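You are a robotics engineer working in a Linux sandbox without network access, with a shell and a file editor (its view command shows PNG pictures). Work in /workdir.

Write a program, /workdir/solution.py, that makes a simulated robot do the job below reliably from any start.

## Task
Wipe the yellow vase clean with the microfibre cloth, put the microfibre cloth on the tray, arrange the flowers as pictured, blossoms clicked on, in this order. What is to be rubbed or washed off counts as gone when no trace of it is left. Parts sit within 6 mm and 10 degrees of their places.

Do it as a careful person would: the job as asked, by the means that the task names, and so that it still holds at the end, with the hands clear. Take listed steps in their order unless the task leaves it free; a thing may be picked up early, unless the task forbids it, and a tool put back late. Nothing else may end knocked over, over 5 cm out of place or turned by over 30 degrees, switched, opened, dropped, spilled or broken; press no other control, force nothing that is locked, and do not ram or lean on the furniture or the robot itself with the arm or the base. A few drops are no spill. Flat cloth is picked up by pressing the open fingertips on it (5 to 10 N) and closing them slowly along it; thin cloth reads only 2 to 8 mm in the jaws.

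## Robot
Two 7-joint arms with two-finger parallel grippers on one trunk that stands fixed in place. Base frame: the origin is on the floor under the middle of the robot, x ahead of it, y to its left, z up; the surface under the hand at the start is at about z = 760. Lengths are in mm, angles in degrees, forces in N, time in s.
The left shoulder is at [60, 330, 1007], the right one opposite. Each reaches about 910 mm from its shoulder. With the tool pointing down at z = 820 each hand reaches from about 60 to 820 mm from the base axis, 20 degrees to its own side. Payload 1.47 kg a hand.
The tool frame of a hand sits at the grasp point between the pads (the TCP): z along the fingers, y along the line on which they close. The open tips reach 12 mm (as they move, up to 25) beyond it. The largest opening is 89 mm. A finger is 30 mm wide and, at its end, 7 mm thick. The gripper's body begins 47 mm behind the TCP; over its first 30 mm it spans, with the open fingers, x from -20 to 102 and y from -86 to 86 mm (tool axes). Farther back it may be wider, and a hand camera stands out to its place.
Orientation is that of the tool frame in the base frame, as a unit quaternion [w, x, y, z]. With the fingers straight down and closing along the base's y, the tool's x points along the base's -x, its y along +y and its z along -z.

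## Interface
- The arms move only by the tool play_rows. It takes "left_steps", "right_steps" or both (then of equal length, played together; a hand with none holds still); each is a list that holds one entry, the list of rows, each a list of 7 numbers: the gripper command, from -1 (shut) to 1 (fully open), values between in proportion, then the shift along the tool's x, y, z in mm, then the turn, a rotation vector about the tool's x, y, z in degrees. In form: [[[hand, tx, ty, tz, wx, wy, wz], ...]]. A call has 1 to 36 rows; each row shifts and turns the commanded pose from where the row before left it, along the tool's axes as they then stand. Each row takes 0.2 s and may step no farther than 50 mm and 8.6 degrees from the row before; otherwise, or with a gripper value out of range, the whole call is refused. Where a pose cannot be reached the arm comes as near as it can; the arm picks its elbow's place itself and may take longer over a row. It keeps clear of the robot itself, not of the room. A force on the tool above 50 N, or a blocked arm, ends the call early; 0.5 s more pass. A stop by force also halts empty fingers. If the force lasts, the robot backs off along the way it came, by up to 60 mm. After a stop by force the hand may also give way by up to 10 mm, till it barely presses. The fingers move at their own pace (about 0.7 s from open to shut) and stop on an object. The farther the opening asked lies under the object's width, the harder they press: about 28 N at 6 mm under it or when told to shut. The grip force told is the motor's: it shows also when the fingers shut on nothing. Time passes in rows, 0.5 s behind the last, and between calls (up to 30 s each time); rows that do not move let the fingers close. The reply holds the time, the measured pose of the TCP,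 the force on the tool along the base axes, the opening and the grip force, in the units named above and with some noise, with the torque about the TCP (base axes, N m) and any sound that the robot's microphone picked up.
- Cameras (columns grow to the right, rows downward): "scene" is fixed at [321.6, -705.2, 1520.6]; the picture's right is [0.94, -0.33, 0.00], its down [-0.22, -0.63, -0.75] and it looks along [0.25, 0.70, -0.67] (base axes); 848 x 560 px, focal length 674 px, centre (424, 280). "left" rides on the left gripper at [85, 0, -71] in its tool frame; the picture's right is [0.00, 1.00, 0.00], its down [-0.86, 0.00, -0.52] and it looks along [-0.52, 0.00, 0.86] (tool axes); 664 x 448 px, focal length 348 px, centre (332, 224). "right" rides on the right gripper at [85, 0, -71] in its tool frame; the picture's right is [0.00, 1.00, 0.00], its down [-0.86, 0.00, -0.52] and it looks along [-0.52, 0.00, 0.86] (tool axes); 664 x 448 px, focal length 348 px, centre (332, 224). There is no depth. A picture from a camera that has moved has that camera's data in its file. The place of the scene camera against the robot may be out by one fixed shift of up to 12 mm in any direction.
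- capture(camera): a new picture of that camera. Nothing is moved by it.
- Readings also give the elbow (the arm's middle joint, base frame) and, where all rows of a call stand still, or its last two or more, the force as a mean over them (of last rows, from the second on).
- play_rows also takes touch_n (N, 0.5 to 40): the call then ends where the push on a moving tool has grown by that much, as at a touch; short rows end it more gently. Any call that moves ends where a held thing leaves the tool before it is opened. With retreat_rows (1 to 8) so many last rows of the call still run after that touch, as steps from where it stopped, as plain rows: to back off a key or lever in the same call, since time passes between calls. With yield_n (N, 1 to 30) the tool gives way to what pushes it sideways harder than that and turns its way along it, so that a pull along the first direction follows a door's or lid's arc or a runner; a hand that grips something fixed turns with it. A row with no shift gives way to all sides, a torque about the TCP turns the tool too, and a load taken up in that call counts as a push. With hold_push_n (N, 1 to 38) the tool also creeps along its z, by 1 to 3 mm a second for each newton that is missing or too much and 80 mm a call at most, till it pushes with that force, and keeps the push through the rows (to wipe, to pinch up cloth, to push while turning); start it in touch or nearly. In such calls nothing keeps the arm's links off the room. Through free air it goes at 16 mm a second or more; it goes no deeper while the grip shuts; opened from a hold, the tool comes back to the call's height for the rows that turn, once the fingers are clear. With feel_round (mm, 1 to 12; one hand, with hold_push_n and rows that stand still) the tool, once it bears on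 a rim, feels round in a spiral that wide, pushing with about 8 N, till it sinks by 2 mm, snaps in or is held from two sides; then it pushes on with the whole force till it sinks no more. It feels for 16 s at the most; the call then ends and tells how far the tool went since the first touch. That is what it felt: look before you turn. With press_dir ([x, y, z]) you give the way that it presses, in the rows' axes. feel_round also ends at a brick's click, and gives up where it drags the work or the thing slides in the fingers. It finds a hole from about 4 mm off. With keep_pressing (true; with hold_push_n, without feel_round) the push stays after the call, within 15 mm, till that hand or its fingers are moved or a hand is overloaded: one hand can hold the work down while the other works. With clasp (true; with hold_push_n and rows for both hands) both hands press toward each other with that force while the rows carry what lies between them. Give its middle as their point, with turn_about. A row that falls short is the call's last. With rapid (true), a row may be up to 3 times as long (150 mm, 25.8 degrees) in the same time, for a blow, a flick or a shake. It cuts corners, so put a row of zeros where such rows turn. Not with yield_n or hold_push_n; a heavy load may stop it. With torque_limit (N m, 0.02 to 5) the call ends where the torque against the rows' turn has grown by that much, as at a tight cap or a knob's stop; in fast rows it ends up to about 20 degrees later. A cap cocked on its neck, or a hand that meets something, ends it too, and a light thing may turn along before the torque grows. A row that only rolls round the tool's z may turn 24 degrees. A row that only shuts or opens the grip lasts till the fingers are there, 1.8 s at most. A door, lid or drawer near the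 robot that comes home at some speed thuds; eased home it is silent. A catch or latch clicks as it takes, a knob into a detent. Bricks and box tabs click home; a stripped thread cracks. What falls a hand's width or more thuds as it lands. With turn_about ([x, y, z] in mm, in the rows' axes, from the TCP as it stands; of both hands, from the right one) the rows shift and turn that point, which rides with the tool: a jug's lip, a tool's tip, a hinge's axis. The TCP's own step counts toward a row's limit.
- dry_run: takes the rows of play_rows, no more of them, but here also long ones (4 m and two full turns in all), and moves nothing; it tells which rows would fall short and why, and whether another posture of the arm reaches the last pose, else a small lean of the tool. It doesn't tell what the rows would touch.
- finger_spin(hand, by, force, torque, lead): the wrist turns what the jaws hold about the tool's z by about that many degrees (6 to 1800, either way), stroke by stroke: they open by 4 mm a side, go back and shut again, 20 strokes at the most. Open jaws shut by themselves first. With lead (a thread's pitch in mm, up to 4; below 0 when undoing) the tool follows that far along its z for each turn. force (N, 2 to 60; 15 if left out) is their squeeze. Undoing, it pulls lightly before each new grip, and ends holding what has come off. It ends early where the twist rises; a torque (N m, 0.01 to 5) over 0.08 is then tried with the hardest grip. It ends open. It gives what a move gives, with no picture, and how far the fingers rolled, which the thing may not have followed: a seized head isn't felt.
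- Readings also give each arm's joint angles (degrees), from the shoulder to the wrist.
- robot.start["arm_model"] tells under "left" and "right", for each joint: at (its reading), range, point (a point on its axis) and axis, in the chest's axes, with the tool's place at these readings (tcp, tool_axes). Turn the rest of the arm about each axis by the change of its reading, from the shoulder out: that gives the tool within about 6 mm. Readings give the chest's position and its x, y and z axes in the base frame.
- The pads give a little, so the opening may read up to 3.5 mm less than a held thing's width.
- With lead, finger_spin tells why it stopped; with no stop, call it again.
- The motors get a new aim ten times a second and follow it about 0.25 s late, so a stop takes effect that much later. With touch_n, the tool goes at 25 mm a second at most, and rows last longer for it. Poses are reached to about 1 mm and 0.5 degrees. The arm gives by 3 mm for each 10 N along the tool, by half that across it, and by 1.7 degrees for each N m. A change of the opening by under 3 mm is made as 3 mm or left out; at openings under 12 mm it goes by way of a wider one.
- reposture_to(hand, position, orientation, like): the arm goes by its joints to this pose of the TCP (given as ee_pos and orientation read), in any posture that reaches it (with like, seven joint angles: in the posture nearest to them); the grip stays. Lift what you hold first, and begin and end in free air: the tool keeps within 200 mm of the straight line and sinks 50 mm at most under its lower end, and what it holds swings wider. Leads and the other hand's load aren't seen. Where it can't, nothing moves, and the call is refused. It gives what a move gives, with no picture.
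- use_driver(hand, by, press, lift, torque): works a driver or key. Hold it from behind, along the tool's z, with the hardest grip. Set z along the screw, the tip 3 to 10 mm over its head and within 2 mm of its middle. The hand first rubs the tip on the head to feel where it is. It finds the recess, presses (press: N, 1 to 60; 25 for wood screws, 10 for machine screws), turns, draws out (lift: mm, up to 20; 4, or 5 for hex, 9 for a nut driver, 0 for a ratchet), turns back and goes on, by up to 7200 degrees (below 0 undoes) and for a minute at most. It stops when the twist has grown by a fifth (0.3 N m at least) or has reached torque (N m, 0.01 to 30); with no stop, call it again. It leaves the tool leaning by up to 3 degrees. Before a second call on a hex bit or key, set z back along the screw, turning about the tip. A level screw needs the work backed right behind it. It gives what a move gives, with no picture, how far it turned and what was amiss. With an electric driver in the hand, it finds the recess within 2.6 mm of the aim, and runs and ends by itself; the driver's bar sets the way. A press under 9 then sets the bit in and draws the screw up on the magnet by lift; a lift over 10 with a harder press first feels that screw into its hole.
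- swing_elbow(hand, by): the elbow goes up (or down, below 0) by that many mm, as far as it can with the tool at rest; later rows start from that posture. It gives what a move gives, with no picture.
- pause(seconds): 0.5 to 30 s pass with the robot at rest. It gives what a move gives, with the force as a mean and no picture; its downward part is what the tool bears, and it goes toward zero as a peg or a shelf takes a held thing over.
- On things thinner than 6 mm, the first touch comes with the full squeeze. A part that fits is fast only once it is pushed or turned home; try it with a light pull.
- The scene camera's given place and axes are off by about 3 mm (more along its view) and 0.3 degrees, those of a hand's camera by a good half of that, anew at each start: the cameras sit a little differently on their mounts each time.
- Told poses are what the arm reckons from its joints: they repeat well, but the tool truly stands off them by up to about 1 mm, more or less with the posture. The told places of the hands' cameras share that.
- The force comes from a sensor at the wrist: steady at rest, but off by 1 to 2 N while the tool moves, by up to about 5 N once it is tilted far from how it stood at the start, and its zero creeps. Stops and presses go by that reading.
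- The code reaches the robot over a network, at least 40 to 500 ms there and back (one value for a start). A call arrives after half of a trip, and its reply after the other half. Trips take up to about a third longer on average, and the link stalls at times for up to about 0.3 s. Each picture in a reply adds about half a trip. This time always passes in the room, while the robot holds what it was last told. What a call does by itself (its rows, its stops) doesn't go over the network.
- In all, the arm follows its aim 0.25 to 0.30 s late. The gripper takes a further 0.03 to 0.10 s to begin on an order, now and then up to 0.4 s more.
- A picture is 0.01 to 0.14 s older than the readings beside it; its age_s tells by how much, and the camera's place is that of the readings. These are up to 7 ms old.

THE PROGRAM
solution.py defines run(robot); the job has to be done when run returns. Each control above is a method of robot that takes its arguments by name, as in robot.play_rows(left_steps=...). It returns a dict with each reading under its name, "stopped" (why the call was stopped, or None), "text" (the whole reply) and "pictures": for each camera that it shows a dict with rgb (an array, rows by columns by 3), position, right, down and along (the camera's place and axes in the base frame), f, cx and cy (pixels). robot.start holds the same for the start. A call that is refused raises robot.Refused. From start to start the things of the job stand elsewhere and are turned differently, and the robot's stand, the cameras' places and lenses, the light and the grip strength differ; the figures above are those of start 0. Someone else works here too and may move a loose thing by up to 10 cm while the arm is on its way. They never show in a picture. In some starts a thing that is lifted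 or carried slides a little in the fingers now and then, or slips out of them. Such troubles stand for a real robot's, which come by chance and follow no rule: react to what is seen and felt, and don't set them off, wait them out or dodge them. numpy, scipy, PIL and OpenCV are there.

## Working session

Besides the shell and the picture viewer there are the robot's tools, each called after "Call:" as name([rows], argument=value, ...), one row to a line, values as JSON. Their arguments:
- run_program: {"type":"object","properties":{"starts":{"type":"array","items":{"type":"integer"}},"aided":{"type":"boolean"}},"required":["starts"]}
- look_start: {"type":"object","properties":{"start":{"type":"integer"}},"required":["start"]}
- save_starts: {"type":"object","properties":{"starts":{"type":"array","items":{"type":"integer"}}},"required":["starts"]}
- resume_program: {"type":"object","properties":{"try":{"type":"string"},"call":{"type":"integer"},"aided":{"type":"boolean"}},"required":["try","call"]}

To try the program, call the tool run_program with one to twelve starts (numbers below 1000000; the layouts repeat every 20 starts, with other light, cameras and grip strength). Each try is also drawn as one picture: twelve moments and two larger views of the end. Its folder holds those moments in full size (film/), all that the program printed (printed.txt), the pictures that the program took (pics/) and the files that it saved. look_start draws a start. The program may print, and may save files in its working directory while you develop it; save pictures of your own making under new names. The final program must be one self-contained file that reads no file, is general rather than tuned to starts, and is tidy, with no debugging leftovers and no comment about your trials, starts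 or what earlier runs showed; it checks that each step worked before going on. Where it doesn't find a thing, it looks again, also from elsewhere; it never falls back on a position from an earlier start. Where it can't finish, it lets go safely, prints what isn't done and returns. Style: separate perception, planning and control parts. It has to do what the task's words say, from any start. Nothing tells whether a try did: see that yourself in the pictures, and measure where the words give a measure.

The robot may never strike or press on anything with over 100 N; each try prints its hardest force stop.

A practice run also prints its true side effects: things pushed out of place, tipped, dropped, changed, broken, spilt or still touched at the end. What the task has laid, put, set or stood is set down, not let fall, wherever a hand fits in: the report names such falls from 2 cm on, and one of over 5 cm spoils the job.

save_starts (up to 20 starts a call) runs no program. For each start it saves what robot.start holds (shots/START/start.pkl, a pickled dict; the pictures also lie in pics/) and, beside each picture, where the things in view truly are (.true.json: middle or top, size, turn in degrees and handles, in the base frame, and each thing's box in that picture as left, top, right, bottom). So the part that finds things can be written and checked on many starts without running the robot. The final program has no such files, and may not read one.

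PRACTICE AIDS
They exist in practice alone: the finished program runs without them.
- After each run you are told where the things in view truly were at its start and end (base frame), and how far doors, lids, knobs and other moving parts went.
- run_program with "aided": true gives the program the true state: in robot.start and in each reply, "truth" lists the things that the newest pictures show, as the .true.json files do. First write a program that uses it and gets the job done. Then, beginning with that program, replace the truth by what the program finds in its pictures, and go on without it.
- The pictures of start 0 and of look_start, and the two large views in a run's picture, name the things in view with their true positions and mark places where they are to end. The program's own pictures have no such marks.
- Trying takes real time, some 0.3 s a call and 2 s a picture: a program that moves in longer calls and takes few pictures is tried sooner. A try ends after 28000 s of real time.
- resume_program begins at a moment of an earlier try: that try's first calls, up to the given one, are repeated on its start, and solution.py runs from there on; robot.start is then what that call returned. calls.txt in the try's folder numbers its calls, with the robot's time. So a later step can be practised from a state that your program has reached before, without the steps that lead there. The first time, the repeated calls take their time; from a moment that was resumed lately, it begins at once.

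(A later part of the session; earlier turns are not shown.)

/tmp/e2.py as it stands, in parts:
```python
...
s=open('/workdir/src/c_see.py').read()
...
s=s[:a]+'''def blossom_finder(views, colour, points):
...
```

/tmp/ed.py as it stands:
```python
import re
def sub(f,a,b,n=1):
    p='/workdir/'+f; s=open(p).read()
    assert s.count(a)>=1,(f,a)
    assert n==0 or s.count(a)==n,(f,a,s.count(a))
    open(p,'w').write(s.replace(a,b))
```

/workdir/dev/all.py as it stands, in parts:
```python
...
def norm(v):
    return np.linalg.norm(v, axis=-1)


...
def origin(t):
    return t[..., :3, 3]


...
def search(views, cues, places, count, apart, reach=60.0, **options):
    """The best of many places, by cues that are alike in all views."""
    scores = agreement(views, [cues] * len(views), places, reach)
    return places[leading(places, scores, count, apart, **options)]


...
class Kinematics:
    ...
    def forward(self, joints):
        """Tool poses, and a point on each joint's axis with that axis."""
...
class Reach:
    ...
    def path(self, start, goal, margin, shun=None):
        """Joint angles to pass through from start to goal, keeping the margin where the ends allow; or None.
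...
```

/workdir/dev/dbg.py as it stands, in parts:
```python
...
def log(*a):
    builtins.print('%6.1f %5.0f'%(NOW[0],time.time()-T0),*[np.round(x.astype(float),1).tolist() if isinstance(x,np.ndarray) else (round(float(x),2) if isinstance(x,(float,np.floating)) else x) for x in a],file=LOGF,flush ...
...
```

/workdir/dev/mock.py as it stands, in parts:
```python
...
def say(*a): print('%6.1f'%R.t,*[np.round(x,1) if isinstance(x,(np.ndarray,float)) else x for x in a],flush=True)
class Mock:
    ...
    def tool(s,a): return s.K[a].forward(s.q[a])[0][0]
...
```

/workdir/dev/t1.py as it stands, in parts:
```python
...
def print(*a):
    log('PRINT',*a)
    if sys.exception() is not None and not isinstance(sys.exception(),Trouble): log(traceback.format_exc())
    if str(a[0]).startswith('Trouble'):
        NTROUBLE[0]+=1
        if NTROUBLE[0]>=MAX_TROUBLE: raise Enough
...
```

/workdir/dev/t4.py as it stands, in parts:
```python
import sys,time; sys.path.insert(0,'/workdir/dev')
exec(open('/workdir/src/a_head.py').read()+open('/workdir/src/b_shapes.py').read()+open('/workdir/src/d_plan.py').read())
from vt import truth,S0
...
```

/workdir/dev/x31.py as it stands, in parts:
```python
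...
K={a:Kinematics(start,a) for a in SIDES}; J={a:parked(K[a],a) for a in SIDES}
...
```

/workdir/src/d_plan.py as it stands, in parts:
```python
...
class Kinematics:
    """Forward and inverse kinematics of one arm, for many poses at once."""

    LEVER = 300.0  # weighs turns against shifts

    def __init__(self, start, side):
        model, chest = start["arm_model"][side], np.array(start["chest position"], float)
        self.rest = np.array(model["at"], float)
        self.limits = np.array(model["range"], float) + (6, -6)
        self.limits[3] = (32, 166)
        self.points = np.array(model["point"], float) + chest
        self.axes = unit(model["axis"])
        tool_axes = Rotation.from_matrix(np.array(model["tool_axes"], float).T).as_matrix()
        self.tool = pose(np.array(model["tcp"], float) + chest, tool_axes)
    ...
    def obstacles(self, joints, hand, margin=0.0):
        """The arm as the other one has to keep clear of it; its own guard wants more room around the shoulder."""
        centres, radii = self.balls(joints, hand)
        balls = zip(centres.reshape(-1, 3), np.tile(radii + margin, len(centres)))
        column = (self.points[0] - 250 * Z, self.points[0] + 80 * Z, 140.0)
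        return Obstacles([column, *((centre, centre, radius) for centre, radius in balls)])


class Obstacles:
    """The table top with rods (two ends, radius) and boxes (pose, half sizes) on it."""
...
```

```bash
cd /workdir; cat dev/mock.py | cut -c1-220; cat dev/mocks.sh; sed -n 1,135p src/h_job.py
```

```text
"""kinematic mock: python mock.py LAYOUT [v]"""
import sys,os,pickle,glob,time,traceback
import numpy as np
N=int(sys.argv[1]); VERB=len(sys.argv)>2
G={}
exec(compile(''.join(open(f).read() for f in sorted(glob.glob('/workdir/src/[a-h]_*.py'))),'/tmp/all_src.py','exec'),G); globals().update({k:v for k,v in G.items() if not k.startswith('__')})
open('/tmp/all_src.py','w').write(''.join(open(f).read() for f in sorted(glob.glob('/workdir/src/[a-h]_*.py'))))
np.set_printoptions(suppress=True,precision=1)
D=pickle.load(open(f'/workdir/v/scene{N}.pkl','rb'))
class W: pass
W.ground=Ground(**D['ground']); W.vase=D['vase'].copy(); W.cloth=D['cloth'].copy(); W.mark=D['mark']%360; W.dirty=True
W.parts=[Part(k,p.copy()) for k,p in D['parts']]; W.mounted=[]; [W.ground.settle(p) for p in W.parts]; W.pics=0; W.calls=0
for k,n in (('sprig',5),('pink',4),('white',1)):
    while sum(p.kind==k for p in W.parts)>n: W.parts.remove([p for p in W.parts if p.kind==k][-1])
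    if sum(p.kind==k for p in W.parts)<n:
        print('adding',k)
        W.parts.append(Part(k,frame((360,-267,770.5),heading(14,21),Z)@pose(-14*Z)) if k=='white' else Part(k,frame((330,-120,762.5),heading(-20,9))))
if os.environ.get('UP'):
    for p in [p for p in W.parts if p.kind=='white']+[p for p in W.parts if p.kind=='pink'][:2]:
        m=p.middle(); p.place=pose((m[0],m[1],W.ground.height(m)+24))@turn(X,180)
def say(*a): print('%6.1f'%R.t,*[np.round(x,1) if isinstance(x,(np.ndarray,float)) else x for x in a],flush=True)
class Mock:
    class Refused(Exception): pass
    def __init__(s,n):
        s.start=pickle.load(open(f'/workdir/shots/{n%20}/start.pkl','rb')); s.t=0
        s.K={a:Kinematics(s.start,a) for a in SIDES}; s.q={a:np.array(s.start[a+'_joint angles']) for a in s.K}; s.w={a:88.8 for a in s.K}
        s.aim={a:s.tool(a) for a in s.K}; s.held={a:None for a in s.K}; s.heard=''; s.worst={}
        for a in s.K:
            C=s.tool(a)@CAMERA_IN_TOOL; s.start['pictures'][a].update(position=origin(C),right=axis_of(C,0),down=axis_of(C,1),along=axis_of(C,2))
    def tool(s,a): return s.K[a].forward(s.q[a])[0][0]
    def rep(s,stopped=None):
        o={'time_s':s.t,'stopped':stopped,'text':'','heard':s.heard}; s.heard=''; W.calls+=1
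        for a in s.K:
            T=s.tool(a); x,y,z,w=Rotation.from_matrix(T[:3,:3]).as_quat()
            o.update({a+'_ee_pos':origin(T).round(1).tolist(),a+'_orientation':[w,x,y,z],a+'_joint angles':s.q[a].tolist(),a+'_wrist_force':[0,0,0],a+'_grip_width':s.w[a]})
        if stopped: s.aim={a:s.tool(a) for a in s.K}
        return o
    def follow(s,a):
        h=s.held[a]; T=s.tool(a)
        if h and h[0]=='vase':
            W.mark=h[2]+wrap(azimuth_of(axis_of(T,1))-h[1])
        elif h and h[0]!='cloth': h[0].place=T@h[1]
    def monitor(s,a,what):
        b=SIDES[1-SIDES.index(a)]; c,r=s.K[a].balls(s.q[a],hand_balls(s.w[a])); c2,r2=s.K[b].balls(s.q[b],hand_balls(s.w[b]))
        hs=[h[0] for h in s.held.values() if h]
        o=Obstacles([(c_,c_,r_) for c_,r_ in zip(c2[0],r2)]); o.floor=0
        obs={'arm':(o,8),'ground':(ground_obstacles(W.ground),0),'parts':(part_obstacles([p for p in W.parts+W.mounted if p not in hs]),-3.2)}
        if not(s.held[a] and s.held[a][0]=='vase'): obs['vase']=(vase_obstacles(W.vase),0)
        for k,(o,lim) in obs.items():
            g=o.clearance(c,r)[0]
            if g<lim and g<s.worst.get((k,int(s.t/10)),99)-2: s.worst[(k,int(s.t/10))]=g; say('   GAP',what,a,k,float(g),origin(s.tool(a)),'ball',int((o.distance(c)-r).argmin()))
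        if s.held[a] and isinstance(s.held[a][0],Part) and what=='swing':
            bl=s.held[a][0].balls(); g=(obs['ground'][0]+obs['parts'][0]+vase_obstacles(W.vase)).clearance(bl[:,:3],bl[:,3])
            if g<0: say('   LOADGAP',a,float(g))
    def contact(s,a):
        h=s.held[a]; T=s.tool(a); tip=carry(T,finger_reach(s.w[a])*Z)
        if h is None: return W.cloth is not None and norm((tip-W.cloth)[:2])<50 and tip[2]<780
        if h[0]=='cloth': return tip[2]<783 or (norm((tip-origin(W.vase))[:2])<vase_radius(tip[2]-760)+20 and tip[2]<900)
        if h[0]=='vase': return False
        p=h[0]; bl=p.balls()
        if p.kind=='holder' and norm((origin(p.place)-origin(W.vase))[:2])<6: return origin(p.place)[2]<882
        for m in W.mounted:
            if p.kind=='sprig' and m.kind=='holder':
                for mo in m.place@HOLDER_MOUTHS:
                    l=carry(inverse(mo),origin(p.place))
                    if norm(l[:2])<3 and l[2]<-29.5: return True
            if p.kind in('pink','white') and m.kind=='sprig':
                l=carry(inverse(m.place),origin(p.place))
                if norm(l[:2])<3 and l[2]<BUD_TOP+0.5: return True
        return (bl[:,2]-bl[:,3]).min()<760.0
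    def fingers(s,a,want):
        T=s.tool(a); h=s.held[a]
        if h:
            if want>s.w[a]+3:
                s.held[a]=None; s.w[a]=want
                if h[0]=='cloth': W.cloth=carry(T,24*Z)*(1,1,0)+760*Z; say('cloth laid',carry(inverse(W.ground.tray),W.cloth))
                elif h[0]=='vase': say('vase let go, mark',W.mark)
                elif any(g and g[0] is h[0] for g in s.held.values()): say('handed over',origin(T))
                elif origin(h[0].place)[2]>860: W.parts.remove(h[0]); W.mounted.append(h[0]); say('MOUNTED',h[0].kind,a,origin(h[0].place)-origin(W.vase),'lean',float(angle_between(axis_of(T),-axis_of(h[0].place))),'q',s
                else:
                    p=h[0]; say('set down',p.kind,origin(p.place),'tilt',float(angle_between(axis_of(p.place),Z)))
                    if p.kind in('pink','white') and axis_of(p.place)[2]<0.8: p.place=pose(carry(p.place,14*Z)*(1,1,0)+760*Z)@tipped(azimuth_of(axis_of(p.place)))
                    if p.kind=='sprig': p.place=frame(origin(p.place)*(1,1,0)+762.3*Z,heading(azimuth_of(axis_of(p.place)),9.5))
            return
        if want<s.w[a]:
            if want<20 and norm(origin(T)-origin(W.vase)-143*Z)<8: s.held[a]=('vase',azimuth_of(axis_of(T,1)),W.mark); s.w[a]=71.2; say('vase held',a,'lean',float(angle_between(axis_of(T),-Z)),'q',s.q[a].round()); return
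            tip=carry(T,24*Z)
            if want<5 and W.cloth is not None and norm((tip-W.cloth)[:2])<50 and tip[2]<790: s.held[a]=('cloth',); W.cloth=None; s.w[a]=12; say('cloth held',a,'lean',float(angle_between(axis_of(T),-Z))); return
            if want<5:
                best=min(((norm(carry(p.place,hh*Z)-carry(T,17*Z)),i,w,n) for i,p in enumerate(W.parts) for hh,w,n in {'holder':[(50,13.2,'tube')],'sprig':[(107,11.2,'bud'),(26,4.5,'stem'),(18,4.5,'stem'),(10,4.5,'stem')
                if best[0]<12:
                    p=W.parts[best[1]]; s.held[a]=(p,inverse(T)@p.place); s.w[a]=best[2]
                    say('took',p.kind,best[3],a,origin(T),'tool tilt',float(angle_between(axis_of(T),-Z)),'to axis',float(angle_between(axis_of(T),-axis_of(p.place))),'q',s.q[a].round()); return
        s.w[a]=want
    def play_rows(s,left_steps=None,right_steps=None,touch_n=None,hold_push_n=None,**k):
        a='left' if left_steps else 'right'; rows=(left_steps or right_steps)[0]; s.t+=0.8; assert len(rows)<=36
        for i,r in enumerate(rows):
            assert -1<=r[0]<=1 and np.linalg.norm(r[1:4])<=50 and np.linalg.norm(r[4:])<=8.6,r
            new=s.aim[a]@pose(r[1:4],Rotation.from_rotvec(r[4:],degrees=True).as_matrix()); s.t+=0.2
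            for T in blend(s.aim[a],new,int(norm(r[1:4])*2)+1 if touch_n else 2)[1:]:
                q,ok=s.K[a].follow(s.q[a],T[None],8); s.q[a]=q[0]; s.follow(a)
                if not ok[0]: say('   SHORT',a,origin(T),s.q[a].round())
                if touch_n and s.contact(a): return s.rep('touch')
            s.aim[a]=new; s.fingers(a,(r[0]+1)*44.4); s.monitor(a,'rows')
            if s.held[a] and s.held[a][0]=='cloth' and s.contact(a) and origin(new)[2]>820 and abs(wrap(azimuth_of(origin(new)-origin(W.vase))-W.mark))<10: W.dirty=False
        if hold_push_n and hold_push_n>10: s.heard='snap'
        if VERB: say('     rows',a,len(rows),origin(s.aim[a]))
        return s.rep()
    def reposture_to(s,hand,position,orientation,like):
        s.t+=1+abs(s.q[hand]-like).max()/45
        for q in np.linspace(s.q[hand],like,int(abs(s.q[hand]-like).max()/4)+2): s.q[hand]=q; s.follow(hand); s.monitor(hand,'swing')
        s.aim[hand]=s.tool(hand)
        if VERB: say('     swing',hand,origin(s.aim[hand]))
        return s.rep()
    def pause(s,seconds): s.t+=seconds; return s.rep()
    def capture(s,camera):
        W.pics+=1; s.t+=0.5; C=s.tool(camera)@CAMERA_IN_TOOL
        return {'pictures':{camera:dict(position=origin(C),right=axis_of(C,0),down=axis_of(C,1),along=axis_of(C,2),f=348,cx=332,cy=224,rgb=np.zeros((448,664,3),np.uint8),snap=[(p,p.place.copy()) for p in W.parts+W.mounte
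R=Mock(N)
_init,_within=View.__init__,View.within
def init(s,p,pieces): _init(s,p,pieces); s.base=pose(); s.snap=p['snap']
def within(s,place): v=_within(s,place); v.base=place; return v
View.__init__,View.within=init,within
def kind_of(look):
    if look is BUD_LOOK or look is STEM_LOOK or look is TOP_LOOK: return 'sprig'
    if look.colour in('pink','white'): return look.colour
    for d in (PART_LOOKS,HELD_LOOKS):
        for k,v in d.items():
            if v is look: return k
def fit_(views,look,place,spread,pivot=0.0,*a,**k):
    views=[v for v in views if v.frames(carry(place,pivot*Z),look.reach)]
    if look is STAND_LOOK: return place,0.0
    if not views: say('   no view of',kind_of(look)); return place,0.0
    if look is VASE_LOOK or look is MOUTH_LOOK: return W.vase,0.5
    v=views[-1]; c=[inverse(v.base)@T for p,T in v.snap if p.kind==kind_of(look)]
    T=min(c,key=lambda T:norm(carry(T,60*Z*(kind_of(look)=='sprig'))-carry(place,60*Z*(kind_of(look)=='sprig'))))
    pt=carry(T,(111 if look is BUD_LOOK or look is TOP_LOOK else PART_MIDDLES[kind_of(look)])*Z)
    if not any(v.frames(pt,0) for v in views): say('   out of view',kind_of(look)); return place,0.0
    return (T,0.65) if norm(origin(T)-origin(place))<15 else (place,0.05)
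def find_parts_(views,kind,points,count):
    c=[Part(kind,p.place.copy(),0.55) for p in (W.parts if points[:,2].min()<800 else W.mounted) if p.kind==kind and norm((points-p.middle())[:,:2]).min()<10 and not any(h and h[0] is p for h in R.held.values())]
    c.sort(key=lambda p:norm((points.mean(0)-p.middle())[:2])); return c[:count]
def find_mark_(views,vase,least,within=None):
    seen=np.array([a for a in np.arange(0,360,1.5) if any(dot(unit(v.position-origin(vase)-80*Z-45*heading(a)),heading(a,20))>0.35 and v.frames(origin(vase)+80*Z+45*heading(a),0) for v in views)])
    vis=len(seen) and np.abs(wrap(seen-W.mark)).min()<3
    return (Mark(W.mark,80,14,15) if W.dirty and vis else None),seen
G.update(find_swayed=lambda v,s:s,fit=fit_,match=lambda *a:0.5,find_parts=find_parts_,find_vase=lambda v,a=None:(W.vase,0.5),find_cloth=lambda v:W.cloth,has_slid=lambda *a:False,find_mark=find_mark_)
Ground.find=classmethod(lambda c,v,k=None:W.ground); G["track"]=fit_
TIMES={}
for cls,names in ((Planner,'fetch put rest show flank view cloth wipe rim'),(Reach,'path')):
    for n in names.split():
        def mk(f,n):
            def g(*a,**k):
                t=time.process_time()
                try: return f(*a,**k)
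                finally: e=TIMES.setdefault(n,[0,0,0]); d=time.process_time()-t; e[0]+=1; e[1]+=d; e[2]=max(e[2],d)
            return g
        setattr(cls,n,mk(getattr(cls,n),n))
_path=Reach.path
def path_(s,a,b,m,sh=None):
    r=_path(s,a,b,m,sh)
    if r is not None: return r
    if m>10: say('   TIGHT PATH'); return None
    else:
        T=s.kinematics.forward(np.array([a,b]))[0]; c,r=s.kinematics.balls(np.array([a,b]),s.hand)
        say('NOPATH',a.round(),b.round(),origin(T).round().tolist(),axis_of(T).round(2).tolist(),s.gap(np.array([a,b])),(s.obstacles.distance(c)-r).argmin(1)); pickle.dump((vars(s.kinematics),s.hand,vars(s.obstacles),a,b
Reach.path=path_
class Halt(BaseException): pass
for n in('rest','show'):
    def mk(f,n):
        def g(s,*a):
            r=f(s,*a)
            if r is None:
                say('   NONE',n,a[0],a[1].grip.name)
                if os.environ.get('X'): W.last=(s,a); raise Halt
            return r
        return g
    setattr(Planner,n,mk(getattr(Planner,n),n))
t0=time.time()
try: G['run'](R)
except Halt: pass
except Exception: traceback.print_exc()
say('END layout',N,'mounted',len(W.mounted),'dirty',W.dirty,'calls',W.calls,'pics',W.pics,'cpu',time.time()-t0,{k:(v[0],round(v[1],1),round(v[2],1)) for k,v in TIMES.items()})
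if os.environ.get('X'): exec(open(os.environ['X']).read())
#!/bin/bash
cd /workdir/dev; L=${@:-0 1 2 3 4 5 6 7 17 9 10 11 12 13 14 15 19}
echo $L | tr ' ' '\n' | OMP_NUM_THREADS=1 xargs -P 2 -I{} sh -c 'python mock.py {} > /tmp/mock{}.txt 2>&1'
for i in $L; do echo == $i; grep -v -E "took|MOUNTED|handed|held|laid|let go" /tmp/mock$i.txt | uniq -c | cut -c1-125 | head -12; done
# =============================================================================
# Control: wiping the vase
# =============================================================================
class Wiper:
    """Wipes the vase with one hand while the other one holds it, and lays the cloth on the tray."""

    MARK, TRACE = 40.0, 5.0  # mm2 of stain that count as a mark, and as a trace of one

    def __init__(self, cell):
        self.cell, self.clean, self.cloth_away = cell, False, False
        self.turned = 0.0   # how far the vase has been turned
        self.wiped = None   # the mark as it lay before that
        self.passes = 0

    def advance(self):
        """Do the next thing that is left of the wiping."""
        for arm in self.cell.arms.values():
            if arm.held:
                return self.lay_cloth(arm)
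        if self.clean:
            back = np.clip(wrap(VASE_FRONT - self.wiped.azimuth), -20, 20) - self.turned if self.wiped else 0.0
            return self.turn_vase(back) if abs(back) > 1 else self.check_cloth()
        mark = self.find_trace() if self.passes else self.inspect()
        self.clean = mark is None
        if mark:
            self.wiped = self.wiped or replace(mark, azimuth=mark.azimuth - self.turned)
            hold, start, wipe = self.cell.planner().wipe(mark)
            turning = wrap(wipe.facing - mark.azimuth)
            return self.turn_vase(turning) if abs(turning) > 1 else self.rub(hold, start, wipe)
        return None

    def watch_vase(self, views, azimuth):
        """Add a view of the vase from about that side, and find the vase in the views."""
        cell, scene = self.cell, self.cell.scene
        arm = cell.face(origin(scene.vase) + 75 * Z, azimuth, 45, 230)
        if arm:
            views.append(cell.look(arm, origin(scene.vase)))
            place, score = find_vase(views, origin(scene.vase))
            if score < FAINT:
                raise Lost("the vase is not where it was seen")
            scene.vase = place

    def inspect(self):
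        """Look at the vase from one side after the other till a whole mark shows; gives that mark."""
        views, mark = [], None
        for offset in (25, -25, 70, -70, 125, -125, 180):
            self.watch_vase(views, (self.wiped.azimuth + self.turned if self.wiped else 180.0) + offset)
            mark, seen = find_mark(views, self.cell.scene.vase, self.MARK)
            if mark and len(views) > 1 and covered(seen, mark):
                break
        return mark

    def find_trace(self):
        """What is left of the mark that was wiped, or None."""
        views, mark = [], replace(self.wiped, azimuth=self.wiped.azimuth + self.turned)
        for offset in (20, -20, 0, 45, -45):
            self.watch_vase(views, mark.azimuth + offset)
            trace, seen = find_mark(views, self.cell.scene.vase, self.TRACE, mark)
            if len(views) > 1 and covered(seen, mark):
                return trace
        raise Trouble("the wiped spot is not seen")

    def hold_vase(self, arm, plan):
        """Take the vase by its rim."""
        cell, scene = self.cell, self.cell.scene
        cell.travel(arm, plan.joints)
        place, score = fit([cell.look(arm, origin(scene.vase))], VASE_LOOK, scene.vase, (2, 2, 0, 0, 0, 0))
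        if score < FAINT:
            raise Lost("the vase is not where it was seen")
        tool, scene.vase = shifted(plan.tool, origin(place) - origin(scene.vase)), place
        arm.go(backed(tool, 25))
        if arm.touch(tool, 5, step=5):
            raise Lost("the hand meets the vase too soon")
        if not VASE_RIM_WIDTHS[0] < arm.grip(0) < VASE_RIM_WIDTHS[1]:
            self.let_go(arm)
            raise Lost("the vase's rim is not in the fingers")

    @staticmethod
    def let_go(arm):
        arm.grip(FULL_OPENING)
        arm.refuge = backed(arm.aim, HOVER)
        arm.go(arm.refuge)

    def turn_vase(self, turning):
        """Turn the vase where it stands."""
        cell = self.cell
        for share in (1, 0.5, 0.25):
            plan = cheapest(cell.planner().rim(side, share * turning) for side in SIDES)
            if plan:
                break
        else:
            raise Trouble("the vase cannot be turned")
        arm = cell.call(plan.side)
        arm.grip(FULL_OPENING)
        self.hold_vase(arm, plan)
        axis, start = pose(origin(cell.scene.vase)), arm.tool
        try:
            arm.go(*(axis @ turn(Z, np.linspace(0, share * turning, 11)[1:]) @ inverse(axis) @ arm.aim))
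        finally:
            self.turned += azimuth_of(carry(pose(axes=arm.tool[:3, :3] @ start[:3, :3].T), X))
            self.let_go(arm)

    def rub(self, hold, start, wipe):
        """Rub over the mark with the cloth, harder at each pass, while the other hand holds the vase."""
        cell, height = self.cell, wipe.mark.height
        hand, keeper = cell.call(start.side), cell.arms[hold.side]
        keeper.grip(FULL_OPENING)
        self.pinch_cloth(hand)
        cell.travel(hand, start.joints)
        self.hold_vase(keeper, hold)
        try:
            wipe.foot = origin(cell.scene.vase)
            hand.go(wipe.ready(), wipe.tool(0, height, 38))
            if not hand.touch(wipe.tool(0, height, 0), 3, step=5):
                raise Trouble("the cloth does not meet the vase")
            offset = dot(origin(hand.tool) - origin(wipe.tool(0, height, 0)), heading(wipe.facing, 15))
            depth, self.passes = min(3 + 2 * self.passes, 9), self.passes + 1
            if not hand.move(*wipe.strokes((-1, 0, 1), offset - depth),
                             *wipe.strokes((0.5, 1.5, -0.5, -1.5, 0), offset - depth - 2),
                             wipe.tool(0, height, offset + 20), hand.refuge):
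                raise Trouble(f"the wiping hand was stopped: {hand.stopped}")
        finally:
            cell.withdraw(hand)
            self.let_go(keeper)

    def pinch_cloth(self, arm):
        cell, scene = self.cell, self.cell.scene
        arm.grip(BY_FOLD.opening)
        for _ in range(5):
            if scene.cloth is None:
                break
            toward = unit((arm.kinematics.points[0] - scene.cloth) * (1, 1, 0))
            points = scene.cloth + np.outer((0, 12, 24), toward) + (scene.ground.height(scene.cloth) - TABLE_Z) * Z
            plan = cell.planner().cloth(arm.side, points)
            if plan is None:
```

```bash
cd /workdir/dev; cat > /tmp/e.py <<'EOF'
exec(open('/tmp/ed.py').read())
sub('dev/mock.py',"""        s.aim[hand]=s.tool(hand)
""","""        s.aim[hand]=s.tool(hand)
        wr=s.K[hand].forward(s.q[hand])[1][0,4]
        if norm(wr[:2]-(-100,0))<150: say('   TRUNK',hand,wr,origin(s.aim[hand]))
""")
EOF
python /tmp/e.py; export OMP_NUM_THREADS=1; python mock.py 4 v > /tmp/m4.txt 2>&1; grep -n -B3 -A3 TRUNK /tmp/m4.txt | cut -c1-150 | head -70; tail -1 /tmp/m4.txt | cut -c1-200
```

```text
27-  63.8      rows right 8 [625.2  50.  800.6]
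28-  65.2      rows right 3 [625.2  50.  930. ]
29-  67.1      swing right [ 484.2  -44.8 1150. ]
30:  69.9    TRUNK right [ -31.8 -103.5 1344.5] [ 188.5  -48.2 1221.7]
31-  69.9      swing right [ 188.5  -48.2 1221.7]
32:  71.8    TRUNK right [  23.6   -3.4 1064.9] [221.8  24.5 901.7]
33-  71.8      swing right [221.8  24.5 901.7]
34-  73.1      swing left [ 247.6  458.4 1210. ]
35-  75.4      swing left [ 417.9  321.2 1109.9]
--
47- 104.5      swing left [ 417.9  321.2 1109.9]
48- 106.7      swing left [ 247.6  458.4 1210. ]
49- 108.1      swing left [ 170.  580. 1150.]
50: 110.0    TRUNK right [ -31.7 -103.5 1344.6] [ 188.6  -48.2 1221.7]
51- 110.0      swing right [ 188.6  -48.2 1221.7]
52- 112.5      swing right [ 500.3  -72.2 1060. ]
53- 114.5      swing right [647.   13.7 930. ]
 794.4 END layout 4 mounted 11 dirty False calls 442 pics 189 cpu 42.6 {'path': (80, 4.2, 0.5), 'view': (14, 1.4, 0.1), 'cloth': (4, 0.7, 0.3), 'rim': (12, 1.0, 0.1), 'wipe': (1, 1.3, 1.3), 'put': (21
```

```bash
cd /workdir/dev; cat > /tmp/tw.py <<'EOF'
import sys; sys.path.insert(0,'/workdir/dev')
from x31 import *
import re,glob
rows=[]
for f in glob.glob('/workdir/runs/02[1-7]_start*/log.txt'):
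    for l in open(f):
        m=re.search(r'#\d+ (play|repo) ([lr]) .* q (\[[^\]]*\])',l)
        if m: rows.append((m[1],m[2],eval(m[3]),f.split('/')[3]))
for side in 'lr':
    R=[r for r in rows if r[1]==side]; q=np.array([r[2] for r in R],float)
    T,P,A=K['left' if side=='l' else 'right'].forward(q)
    d=norm(P[:,4,:2]-(-100,0))
    for i in np.argsort(d)[:28]: print(side,R[i][0],R[i][3],round(d[i]),P[i,4],origin(T[i]))
EOF
python /tmp/tw.py
```

```text
l play 027_start1065 152 [ 46.8 -39.4 996.9] [203.7  79.7 829.9]
l play 025_start1008 156 [ 55.1  17.4 999.9] [154.7 163.1 811.5]
l play 025_start1008 158 [  45.5   62.4 1058.8] [151.7 203.  870.1]
l repo 027_start1075 160 [  60.    11.7 1385.1] [ 131.5   -5.8 1137.6]
l play 024_start505 161 [  60.   -16.4 1008.5] [209.1  90.3 826.6]
l repo 025_start1035 167 [  42.9   87.2 1239.8] [ 70.   46.8 986.3]
l repo 027_start1075 169 [  44.3   87.8 1240.5] [ 73.   47.  987.2]
l play 025_start1005 177 [  72.6  -39.2 1022.7] [210.8  84.8 843.2]
l repo 024_start505 186 [ 79.1 -48.3 998.3] [231.3  58.2 818.9]
l repo 027_start1065 186 [ 72.5 -70.8 991.4] [230.6  47.9 825.3]
l play 024_start505 193 [  86.   -52.5 1002.4] [239.6  51.3 822.6]
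l play 025_start1008 194 [  92.2   25.  1033.6] [196.4 170.8 847.6]
l repo 025_start1008 194 [  93.1   20.1 1032.5] [199.6 164.1 846.5]
l repo 025_start1008 195 [  90.7   38.8 1016.6] [194.7 182.5 828.9]
l play 027_start1065 195 [ 79.6 -75.1 995.6] [239.   41.1 828.9]
l repo 025_start1005 207 [ 93.7 -74.1 995.6] [234.1  49.2 817.3]
l repo 025_start1005 208 [  94.3  -74.2 1002.5] [233.3  46.2 821.3]
l repo 024_start505 209 [  95.3  -74.1 1002.4] [235.   44.5 820.5]
l play 025_start1005 214 [100.8 -73.5 995.6] [238.9  52.3 817.3]
l repo 027_start1065 215 [ 101.9  -73.5 1002.4] [240.8  47.5 821.5]
l play 024_start505 216 [ 106.5  -64.1 1008.3] [261.1  39.  829. ]
l play 025_start1008 224 [ 107.5   85.  1046.4] [219.7 223.5 859.6]
l play 025_start1005 231 [ 129.2  -32.1 1035.7] [270.   86.1 854.3]
l play 025_start1008 233 [116.6  84.7 984.9] [220.6 231.6 799.8]
l play 025_start1008 233 [116.6  84.7 984.9] [220.6 231.6 799.8]
l repo 026_start1054 234 [ 116.7   89.4 1235.8] [172.2  50.8 986.6]
l play 024_start505 237 [ 135.3  -31.3 1029.4] [274.4  92.4 850.5]
l play 027_start1065 238 [ 135.9  -31.2 1029.2] [276.8  90.8 850.5]
r play 027_start1064 80 [ -23.1   20.7 1150.4] [182.   41.8 994.9]
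r play 027_start1064 80 [ -23.1   20.7 1150.4] [182.   41.8 994.9]
r play 027_start1064 80 [ -23.1   20.7 1150.4] [182.   41.8 994.9]
r play 025_start1024 84 [ -15.9    2.2 1068.9] [180.8  17.2 902.2]
r play 025_start1024 84 [ -15.9    2.2 1068.9] [180.8  17.2 902.2]
r play 022_start1004 85 [ -17.   -18.9 1181.8] [ 184.8   20.9 1025.7]
r play 027_start1064 86 [ -14.3    1.3 1113.3] [186.2  20.  951.4]
r play 022_start1004 86 [ -16.9  -22.  1187.3] [ 184.8   20.6 1031.7]
r play 027_start1064 88 [ -12.5   -3.2 1112.8] [185.5  16.1 948.1]
r play 027_start1064 88 [ -12.5   -3.2 1112.8] [185.5  16.1 948.1]
r repo 027_start1064 91 [  -8.7   -1.1 1108.8] [191.3  17.5 946.4]
r play 025_start1024 96 [  -4.4    4.7 1068.8] [193.7  21.8 904. ]
r repo 025_start1024 96 [  -4.4    4.7 1068.8] [193.7  21.8 904. ]
r play 022_start1004 97 [  -5.4  -22.7 1192.9] [ 198.8   23.8 1041.7]
r repo 027_start1064 101 [   0.5    7.6 1102.3] [207.   34.9 949.6]
r repo 022_start1004 103 [   0.6  -21.6 1193.1] [ 204.9   21.4 1041.1]
r play 027_start1064 107 [   4.8   20.9 1109.5] [205.7  38.  948.1]
r repo 025_start1024 113 [ -23.8  -83.3 1262.7] [ 190.8  -44.6 1124.2]
r repo 024_start113 116 [  15.8  -10.9 1087.6] [ 202.1  166.8 1066.7]
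r play 027_start1064 120 [  19.7    3.3 1070.1] [219.   30.5 908.1]
r repo 027_start1064 120 [  19.8   -0.6 1065.3] [217.8  26.5 901.7]
r play 025_start1024 125 [  24.7   10.  1062.8] [226.1  25.  901.7]
r repo 025_start1024 125 [  24.9    9.  1068.8] [223.5  29.7 904.9]
r repo 027_start1064 159 [ -42.5 -148.4 1066. ] [ 153.7 -131.2  898.9]
r play 025_start1024 166 [  66.3    6.4 1024.5] [263.6  20.2 858.3]
r play 027_start1064 172 [  71.6    1.3 1026.1] [269.2  17.3 860.6]
r play 025_start1024 183 [  83.1    5.6 1024.5] [278.9  22.9 856.9]
r repo 025_start1035 185 [  83.2  -25.  1305.2] [ 133.9  -36.9 1052.3]
```

```bash
cd /workdir/dev; cat > /tmp/e.py <<'EOF'
exec(open('/tmp/ed.py').read())
sub('src/d_plan.py','''    LEVER = 300.0  # weighs turns against shifts
''','''    LEVER = 300.0  # weighs turns against shifts
    TRUNK = (np.array([-150.0, 0, 700]), np.array([-150.0, 0, 1400]), 65.0)
''')
sub('src/d_plan.py','''        """The arm as the other one has to keep clear of it; its own guard wants more room around the shoulder."""''',
'''        """This arm, with more room around its shoulder, and the trunk, as the other arm has to keep clear of them."""''')
sub('src/d_plan.py','''Obstacles([column, *(''','''Obstacles([self.TRUNK, column, *(''')
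EOF
python /tmp/e.py; export OMP_NUM_THREADS=1; python mock.py 4 v > /tmp/m4.txt 2>&1; sed -n 24,60p /tmp/m4.txt | cut -c1-150; tail -1 /tmp/m4.txt | cut -c1-200
```

```text
  57.7      swing right [625.2  50.  930. ]
  59.6      rows right 3 [625.2  50.  822. ]
  63.6 cloth held right lean 0.0
  63.8      rows right 8 [625.2  50.  800.6]
  65.2      rows right 3 [625.2  50.  930. ]
  67.6      swing right [ 484.8  -44.4 1175.2]
  70.0    TRUNK right [  14.7  -19.5 1179.5] [ 221.8   24.5 1031.7]
  70.0      swing right [ 221.8   24.5 1031.7]
  71.4    TRUNK right [  23.6   -3.4 1064.9] [221.8  24.5 901.7]
  71.4      swing right [221.8  24.5 901.7]
  72.8      swing left [ 247.6  458.4 1210. ]
  75.0      swing left [ 417.9  321.2 1109.9]
  77.2      swing left [365.  12. 963.]
  78.7      rows left 1 [365.  12. 928.]
  80.5      rows left 5 [365.  12. 903.]
  81.5 vase held left lean 0.0 q [ 46.  -1.  -0. 129.  -0.  52.  46.]
  81.5      rows left 1 [365.  12. 903.]
  82.9      rows right 3 [262.2  21.  860.8]
  92.7      rows right 36 [294.9  -5.5 872.5]
  99.7      rows right 31 [221.8  24.5 901.7]
 100.7 vase let go, mark 175.0
 100.7      rows left 1 [365.  12. 903.]
 101.9      rows left 2 [365.  12. 963.]
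 104.1      swing left [ 417.9  321.2 1109.9]
 106.3      swing left [ 247.6  458.4 1210. ]
 107.7      swing left [ 170.  580. 1150.]
 109.1    TRUNK right [  14.7  -19.5 1179.5] [ 221.8   24.5 1031.7]
 109.1      swing right [ 221.8   24.5 1031.7]
 111.6      swing right [ 500.3  -72.2 1060. ]
 113.5      swing right [647.   13.7 930. ]
 115.1      rows right 4 [647.   13.7 822. ]
 117.7 cloth laid [-15.  -0.   0.]
 117.7      rows right 1 [647.   13.7 807.6]
 119.1      rows right 3 [647.   13.7 929.9]
 122.1      swing right [304.   -4.3 949.4]
 124.6      swing right [307.8  38.7 949.4]
 127.1      swing right [593.    7.4 977.7]
 793.4 END layout 4 mounted 11 dirty False calls 442 pics 189 cpu 42.7 {'path': (80, 3.9, 0.5), 'view': (14, 1.5, 0.1), 'cloth': (4, 0.7, 0.3), 'rim': (12, 1.0, 0.1), 'wipe': (1, 1.4, 1.4), 'put': (21
```

```bash
cd /workdir; grep -v "#" runs/027_start1070/log.txt | awk '$1>880 && $1<925' | cut -c1-200; echo; grep -v "#" runs/027_start1068/log.txt | awk '$1>945 && $1<985' | cut -c1-200; echo;  grep -v "#" runs/027_start1076/log.txt | awk '$1>548 && $1<590' | cut -c1-200
```

```text
 881.4  2409 CLICK 2 l  c0.4 [436, 265, 1024] t31 
 890.5  2433   fit49 find_held Hpink 5@167 0.67 d [0.3, -3.2, -0.4] [0.5, -2.6, -0.4] err [-2.8 -0.5  0.9] tilt 22/23
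 890.5  2435   fit50 find_planted BUD_LOOK 5@167 0.67 d [1.1, 0.0, 0.4] [-7.3, -0.1, -2.0] err [-0.4  2.7  1.9] tilt 23/23
 895.4  2444   fit51 find_swayed BUD_LOOK 1@168 0.57 d [-0.4, -0.3, -0.1] [-0.4, -0.3, -0.1] err [-1.4  3.9  2.6] tilt 23/23
 900.3  2454   touch -> True 5.83 
 900.3  2454   feel_in -> -0.96
 901.6  2458   press -> 15 [434.8, 263.7, 1021.0] 
 903.0  2463   press -> 18 [436.5, 263.7, 1020.6] 
 912.4  2482   fit52 find_crowned Ppink 4@172 0.65 d [-6.5, -0.9, -2.7] [-8.0, -1.0, -3.1] err [-3.3 -0.3  1. ] tilt 23/23
 912.4  2482 NUDGE 2
 919.0  2490   touch -> True 6.48 
 920.3  2493   press -> 20 [431.9, 261.5, 1032.5] snap

 955.0  2599   relocate -> fit57 pink 0.68 [205.   0. 772.] err [-1.8  0.4  1.1] tilt 1/0
 955.0  2600   pick -> l petals50 c0.3 [205, -2, 795] t11 a10
 961.9  2609   touch -> False 0.64 snap
 964.8  2613 PRINT Trouble: the left hand shut to 0.0 mm on the pink blossom's petals.
 967.1  2616 PICK pink 3
 967.1  2616   pick -> l petals50 c0.5 [444, -244, 796] t1 a0
 976.6  2631   relocate -> fit58 pink 0.72 [ 439. -245.  772.] err [-3.8 -0.1  1. ] tilt 0/0
 976.6  2632   pick -> l petals50 c0.3 [439, -245, 795] t0 a0
 983.5  2640   touch -> False 0.32 snap

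 556.3  1794   relocate -> fit34 white 0.50 [ 460. -181.  784.] err [-1.  -1.1  1.1] tilt 1/0
 556.3  1795   pick -> r petals50 c0.3 [461, -179, 807] t11 a10
 565.5  1807   touch -> False 0.4 
 568.1  1811 PRINT Trouble: the right hand shut to 0.0 mm on the white blossom's petals.
 569.6  1813 PICK white 0
 569.6  1813   pick -> r petals50 c1.3 [462, -180, 807] t11 a10
 576.5  1835   relocate -> fit35 white 0.53 [ 385. -172.  784.] err [-0.2 -1.1  1.2] tilt 2/0
 576.5  1836   pick -> r petals50 c0.3 [387, -170, 807] t11 a10
 576.5  1836 PICK white 0
 576.5  1836   pick -> r petals50 c0.3 [387, -170, 807] t11 a10
```

```bash
cd /workdir; cp -r src src_bak11; python dev/lint.py; timeout 570 dev/mocks.sh
```

```text
== 0
      1 Done.
      1  816.8 END layout 0 mounted 11 dirty False calls 452 pics 190 cpu 42.4 {'path': (85, 3.6, 0.4), 'view': (18, 1.6, 0.1
== 1
      1  527.8    GAP rows left ground -0.6 [521.1 -54.8 801.7] ball 8
      1  805.4    GAP rows left ground -0.7 [444.8 274.8 794. ] ball 45
      1  805.4    GAP rows left vase -0.7 [444.8 274.8 794. ] ball 45
      1  806.4 set down pink [440.1 260.3 762.3] tilt 0.0
      1  806.4    GAP rows left ground -4.5 [444.8 274.8 794. ] ball 31
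      1  806.4    GAP rows left vase -4.5 [444.8 274.8 794. ] ball 31
      1 Done.
      1  884.0 END layout 1 mounted 11 dirty False calls 487 pics 196 cpu 51.0 {'path': (92, 3.7, 0.4), 'view': (18, 1.6, 0.1
== 2
      1  548.7    GAP rows left ground -0.8 [ 379.8 -165.7  792.7] ball 23
      1  635.0 set down white [ 440.6 -259.6  761.3] tilt 0.0
      1  840.9 set down pink [ 400.  -260.6  761.3] tilt 0.0
      1 Done.
      1  909.6 END layout 2 mounted 11 dirty False calls 508 pics 208 cpu 56.0 {'path': (98, 3.1, 0.6), 'view': (18, 1.4, 0.1
== 3
      1  754.3 set down pink [399.8 140.4 761.3] tilt 0.0
      1  832.1 set down pink [480.1 220.3 761.4] tilt 0.0
      1  912.4 set down pink [387.3 179.7 768.6] tilt 69.0
      1  947.8 set down pink [479.7 139.8 761.4] tilt 0.0
      1 Done.
      1 1007.5 END layout 3 mounted 11 dirty False calls 563 pics 213 cpu 83.3 {'path': (106, 5.6, 0.4), 'view': (18, 1.5, 0.
== 4
      1   70.0    TRUNK right [  14.7  -19.5 1179.5] [ 221.8   24.5 1031.7]
      1   71.4    TRUNK right [  23.6   -3.4 1064.9] [221.8  24.5 901.7]
      1  109.1    TRUNK right [  14.7  -19.5 1179.5] [ 221.8   24.5 1031.7]
      1 Done.
      1  793.4 END layout 4 mounted 11 dirty False calls 442 pics 189 cpu 45.1 {'path': (80, 3.8, 0.5), 'view': (14, 1.5, 0.1
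== 5
      1 Done.
      1  741.0 END layout 5 mounted 11 dirty False calls 411 pics 182 cpu 37.4 {'path': (74, 2.2, 0.2), 'view': (18, 1.4, 0.1
== 6
      1  516.5 set down sprig [352.3 152.5 764.6] tilt 80.0
      1 Done.
      1  815.7 END layout 6 mounted 11 dirty False calls 458 pics 188 cpu 44.7 {'path': (83, 4.0, 0.3), 'view': (18, 1.6, 0.1
== 7
      1 adding sprig
      1  520.3 set down sprig [345.1 261.  764.9] tilt 80.0
      1 Done.
      1  851.2 END layout 7 mounted 11 dirty False calls 474 pics 196 cpu 47.8 {'path': (89, 2.9, 0.2), 'view': (18, 1.7, 0.1
== 17
      1  533.7 set down sprig [427.5 132.4 765. ] tilt 80.0
      1 Done.
      1  882.3 END layout 17 mounted 11 dirty False calls 492 pics 200 cpu 49.6 {'path': (88, 4.4, 0.3), 'view': (18, 1.8, 0.
== 9
      1 adding white
      1  311.0    GAP rows right ground -0.2 [553.3 -82.1 787.8] ball 23
      1  311.0    GAP rows right vase -0.2 [553.3 -82.1 787.8] ball 23
      1  546.2    GAP rows left ground -0.0 [ 511.1 -246.5  787.3] ball 23
      1  546.2    GAP rows left vase -0.0 [ 511.1 -246.5  787.3] ball 23
      1  627.7 set down white [ 400.6 -299.7  761.1] tilt 0.0
      1 Done.
      1  881.4 END layout 9 mounted 11 dirty False calls 486 pics 199 cpu 51.0 {'path': (94, 2.9, 0.2), 'view': (18, 1.6, 0.1
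== 10
      1 adding sprig
      1  382.8    GAP rows right ground -0.2 [ 339.3 -123.4  784.6] ball 0
      1  382.8    GAP rows right vase -0.2 [ 339.3 -123.4  784.6] ball 0
      1  461.9    GAP rows right ground -0.1 [ 545.1 -176.8  796.6] ball 0
      1  817.4 set down pink [440.3 260.2 761.2] tilt 0.0
      1 Done.
      1  880.5 END layout 10 mounted 11 dirty False calls 493 pics 199 cpu 49.5 {'path': (93, 3.6, 0.4), 'view': (18, 1.6, 0.
== 11
      1  222.3    GAP rows right ground -0.1 [416.2  55.1 796.6] ball 2
      1 Done.
      1  860.1 END layout 11 mounted 11 dirty False calls 475 pics 194 cpu 48.4 {'path': (90, 3.5, 0.3), 'view': (18, 1.7, 0.
== 12
      1  472.9 set down sprig [467.5 147.6 764.6] tilt 80.0
      1  587.4    GAP rows right ground -1.1 [ 660.9 -270.6  795.9] ball 27
      1  857.1 set down pink [520.1 139.8 761.4] tilt 0.0
      1 Done.
      1  921.4 END layout 12 mounted 11 dirty False calls 513 pics 208 cpu 54.7 {'path': (97, 4.4, 0.5), 'view': (18, 1.6, 0.
== 13
      1  819.7 set down pink [359.8 179.6 761.2] tilt 0.0
      1 Done.
      1  879.8 END layout 13 mounted 11 dirty False calls 488 pics 200 cpu 54.2 {'path': (92, 3.3, 0.3), 'view': (18, 1.8, 0.
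== 14
      1  487.1    GAP rows right ground -0.1 [ 504.7 -174.6  802.4] ball 8
      1  771.9 set down pink [399.6 220.  761.4] tilt 0.0
      1 Done.
      1  835.0 END layout 14 mounted 11 dirty False calls 466 pics 193 cpu 51.0 {'path': (84, 4.0, 0.5), 'view': (18, 1.7, 0.
== 15
      1 adding sprig
      1  286.5    GAP rows right ground -0.9 [ 486.8 -386.8  791.8] ball 31
      1  441.4    GAP rows left parts -5.2 [ 408.2 -176.3  802.8] ball 23
      1  523.3 set down sprig [352.4  72.5 764.6] tilt 80.0
      1 Done.
      1  873.9 END layout 15 mounted 11 dirty False calls 489 pics 194 cpu 54.4 {'path': (91, 4.3, 0.2), 'view': (18, 1.9, 0.
== 19
      1 adding sprig
      1 Done.
      1  842.1 END layout 19 mounted 11 dirty False calls 465 pics 195 cpu 49.7 {'path': (91, 2.9, 0.3), 'view': (18, 1.6, 0.
```

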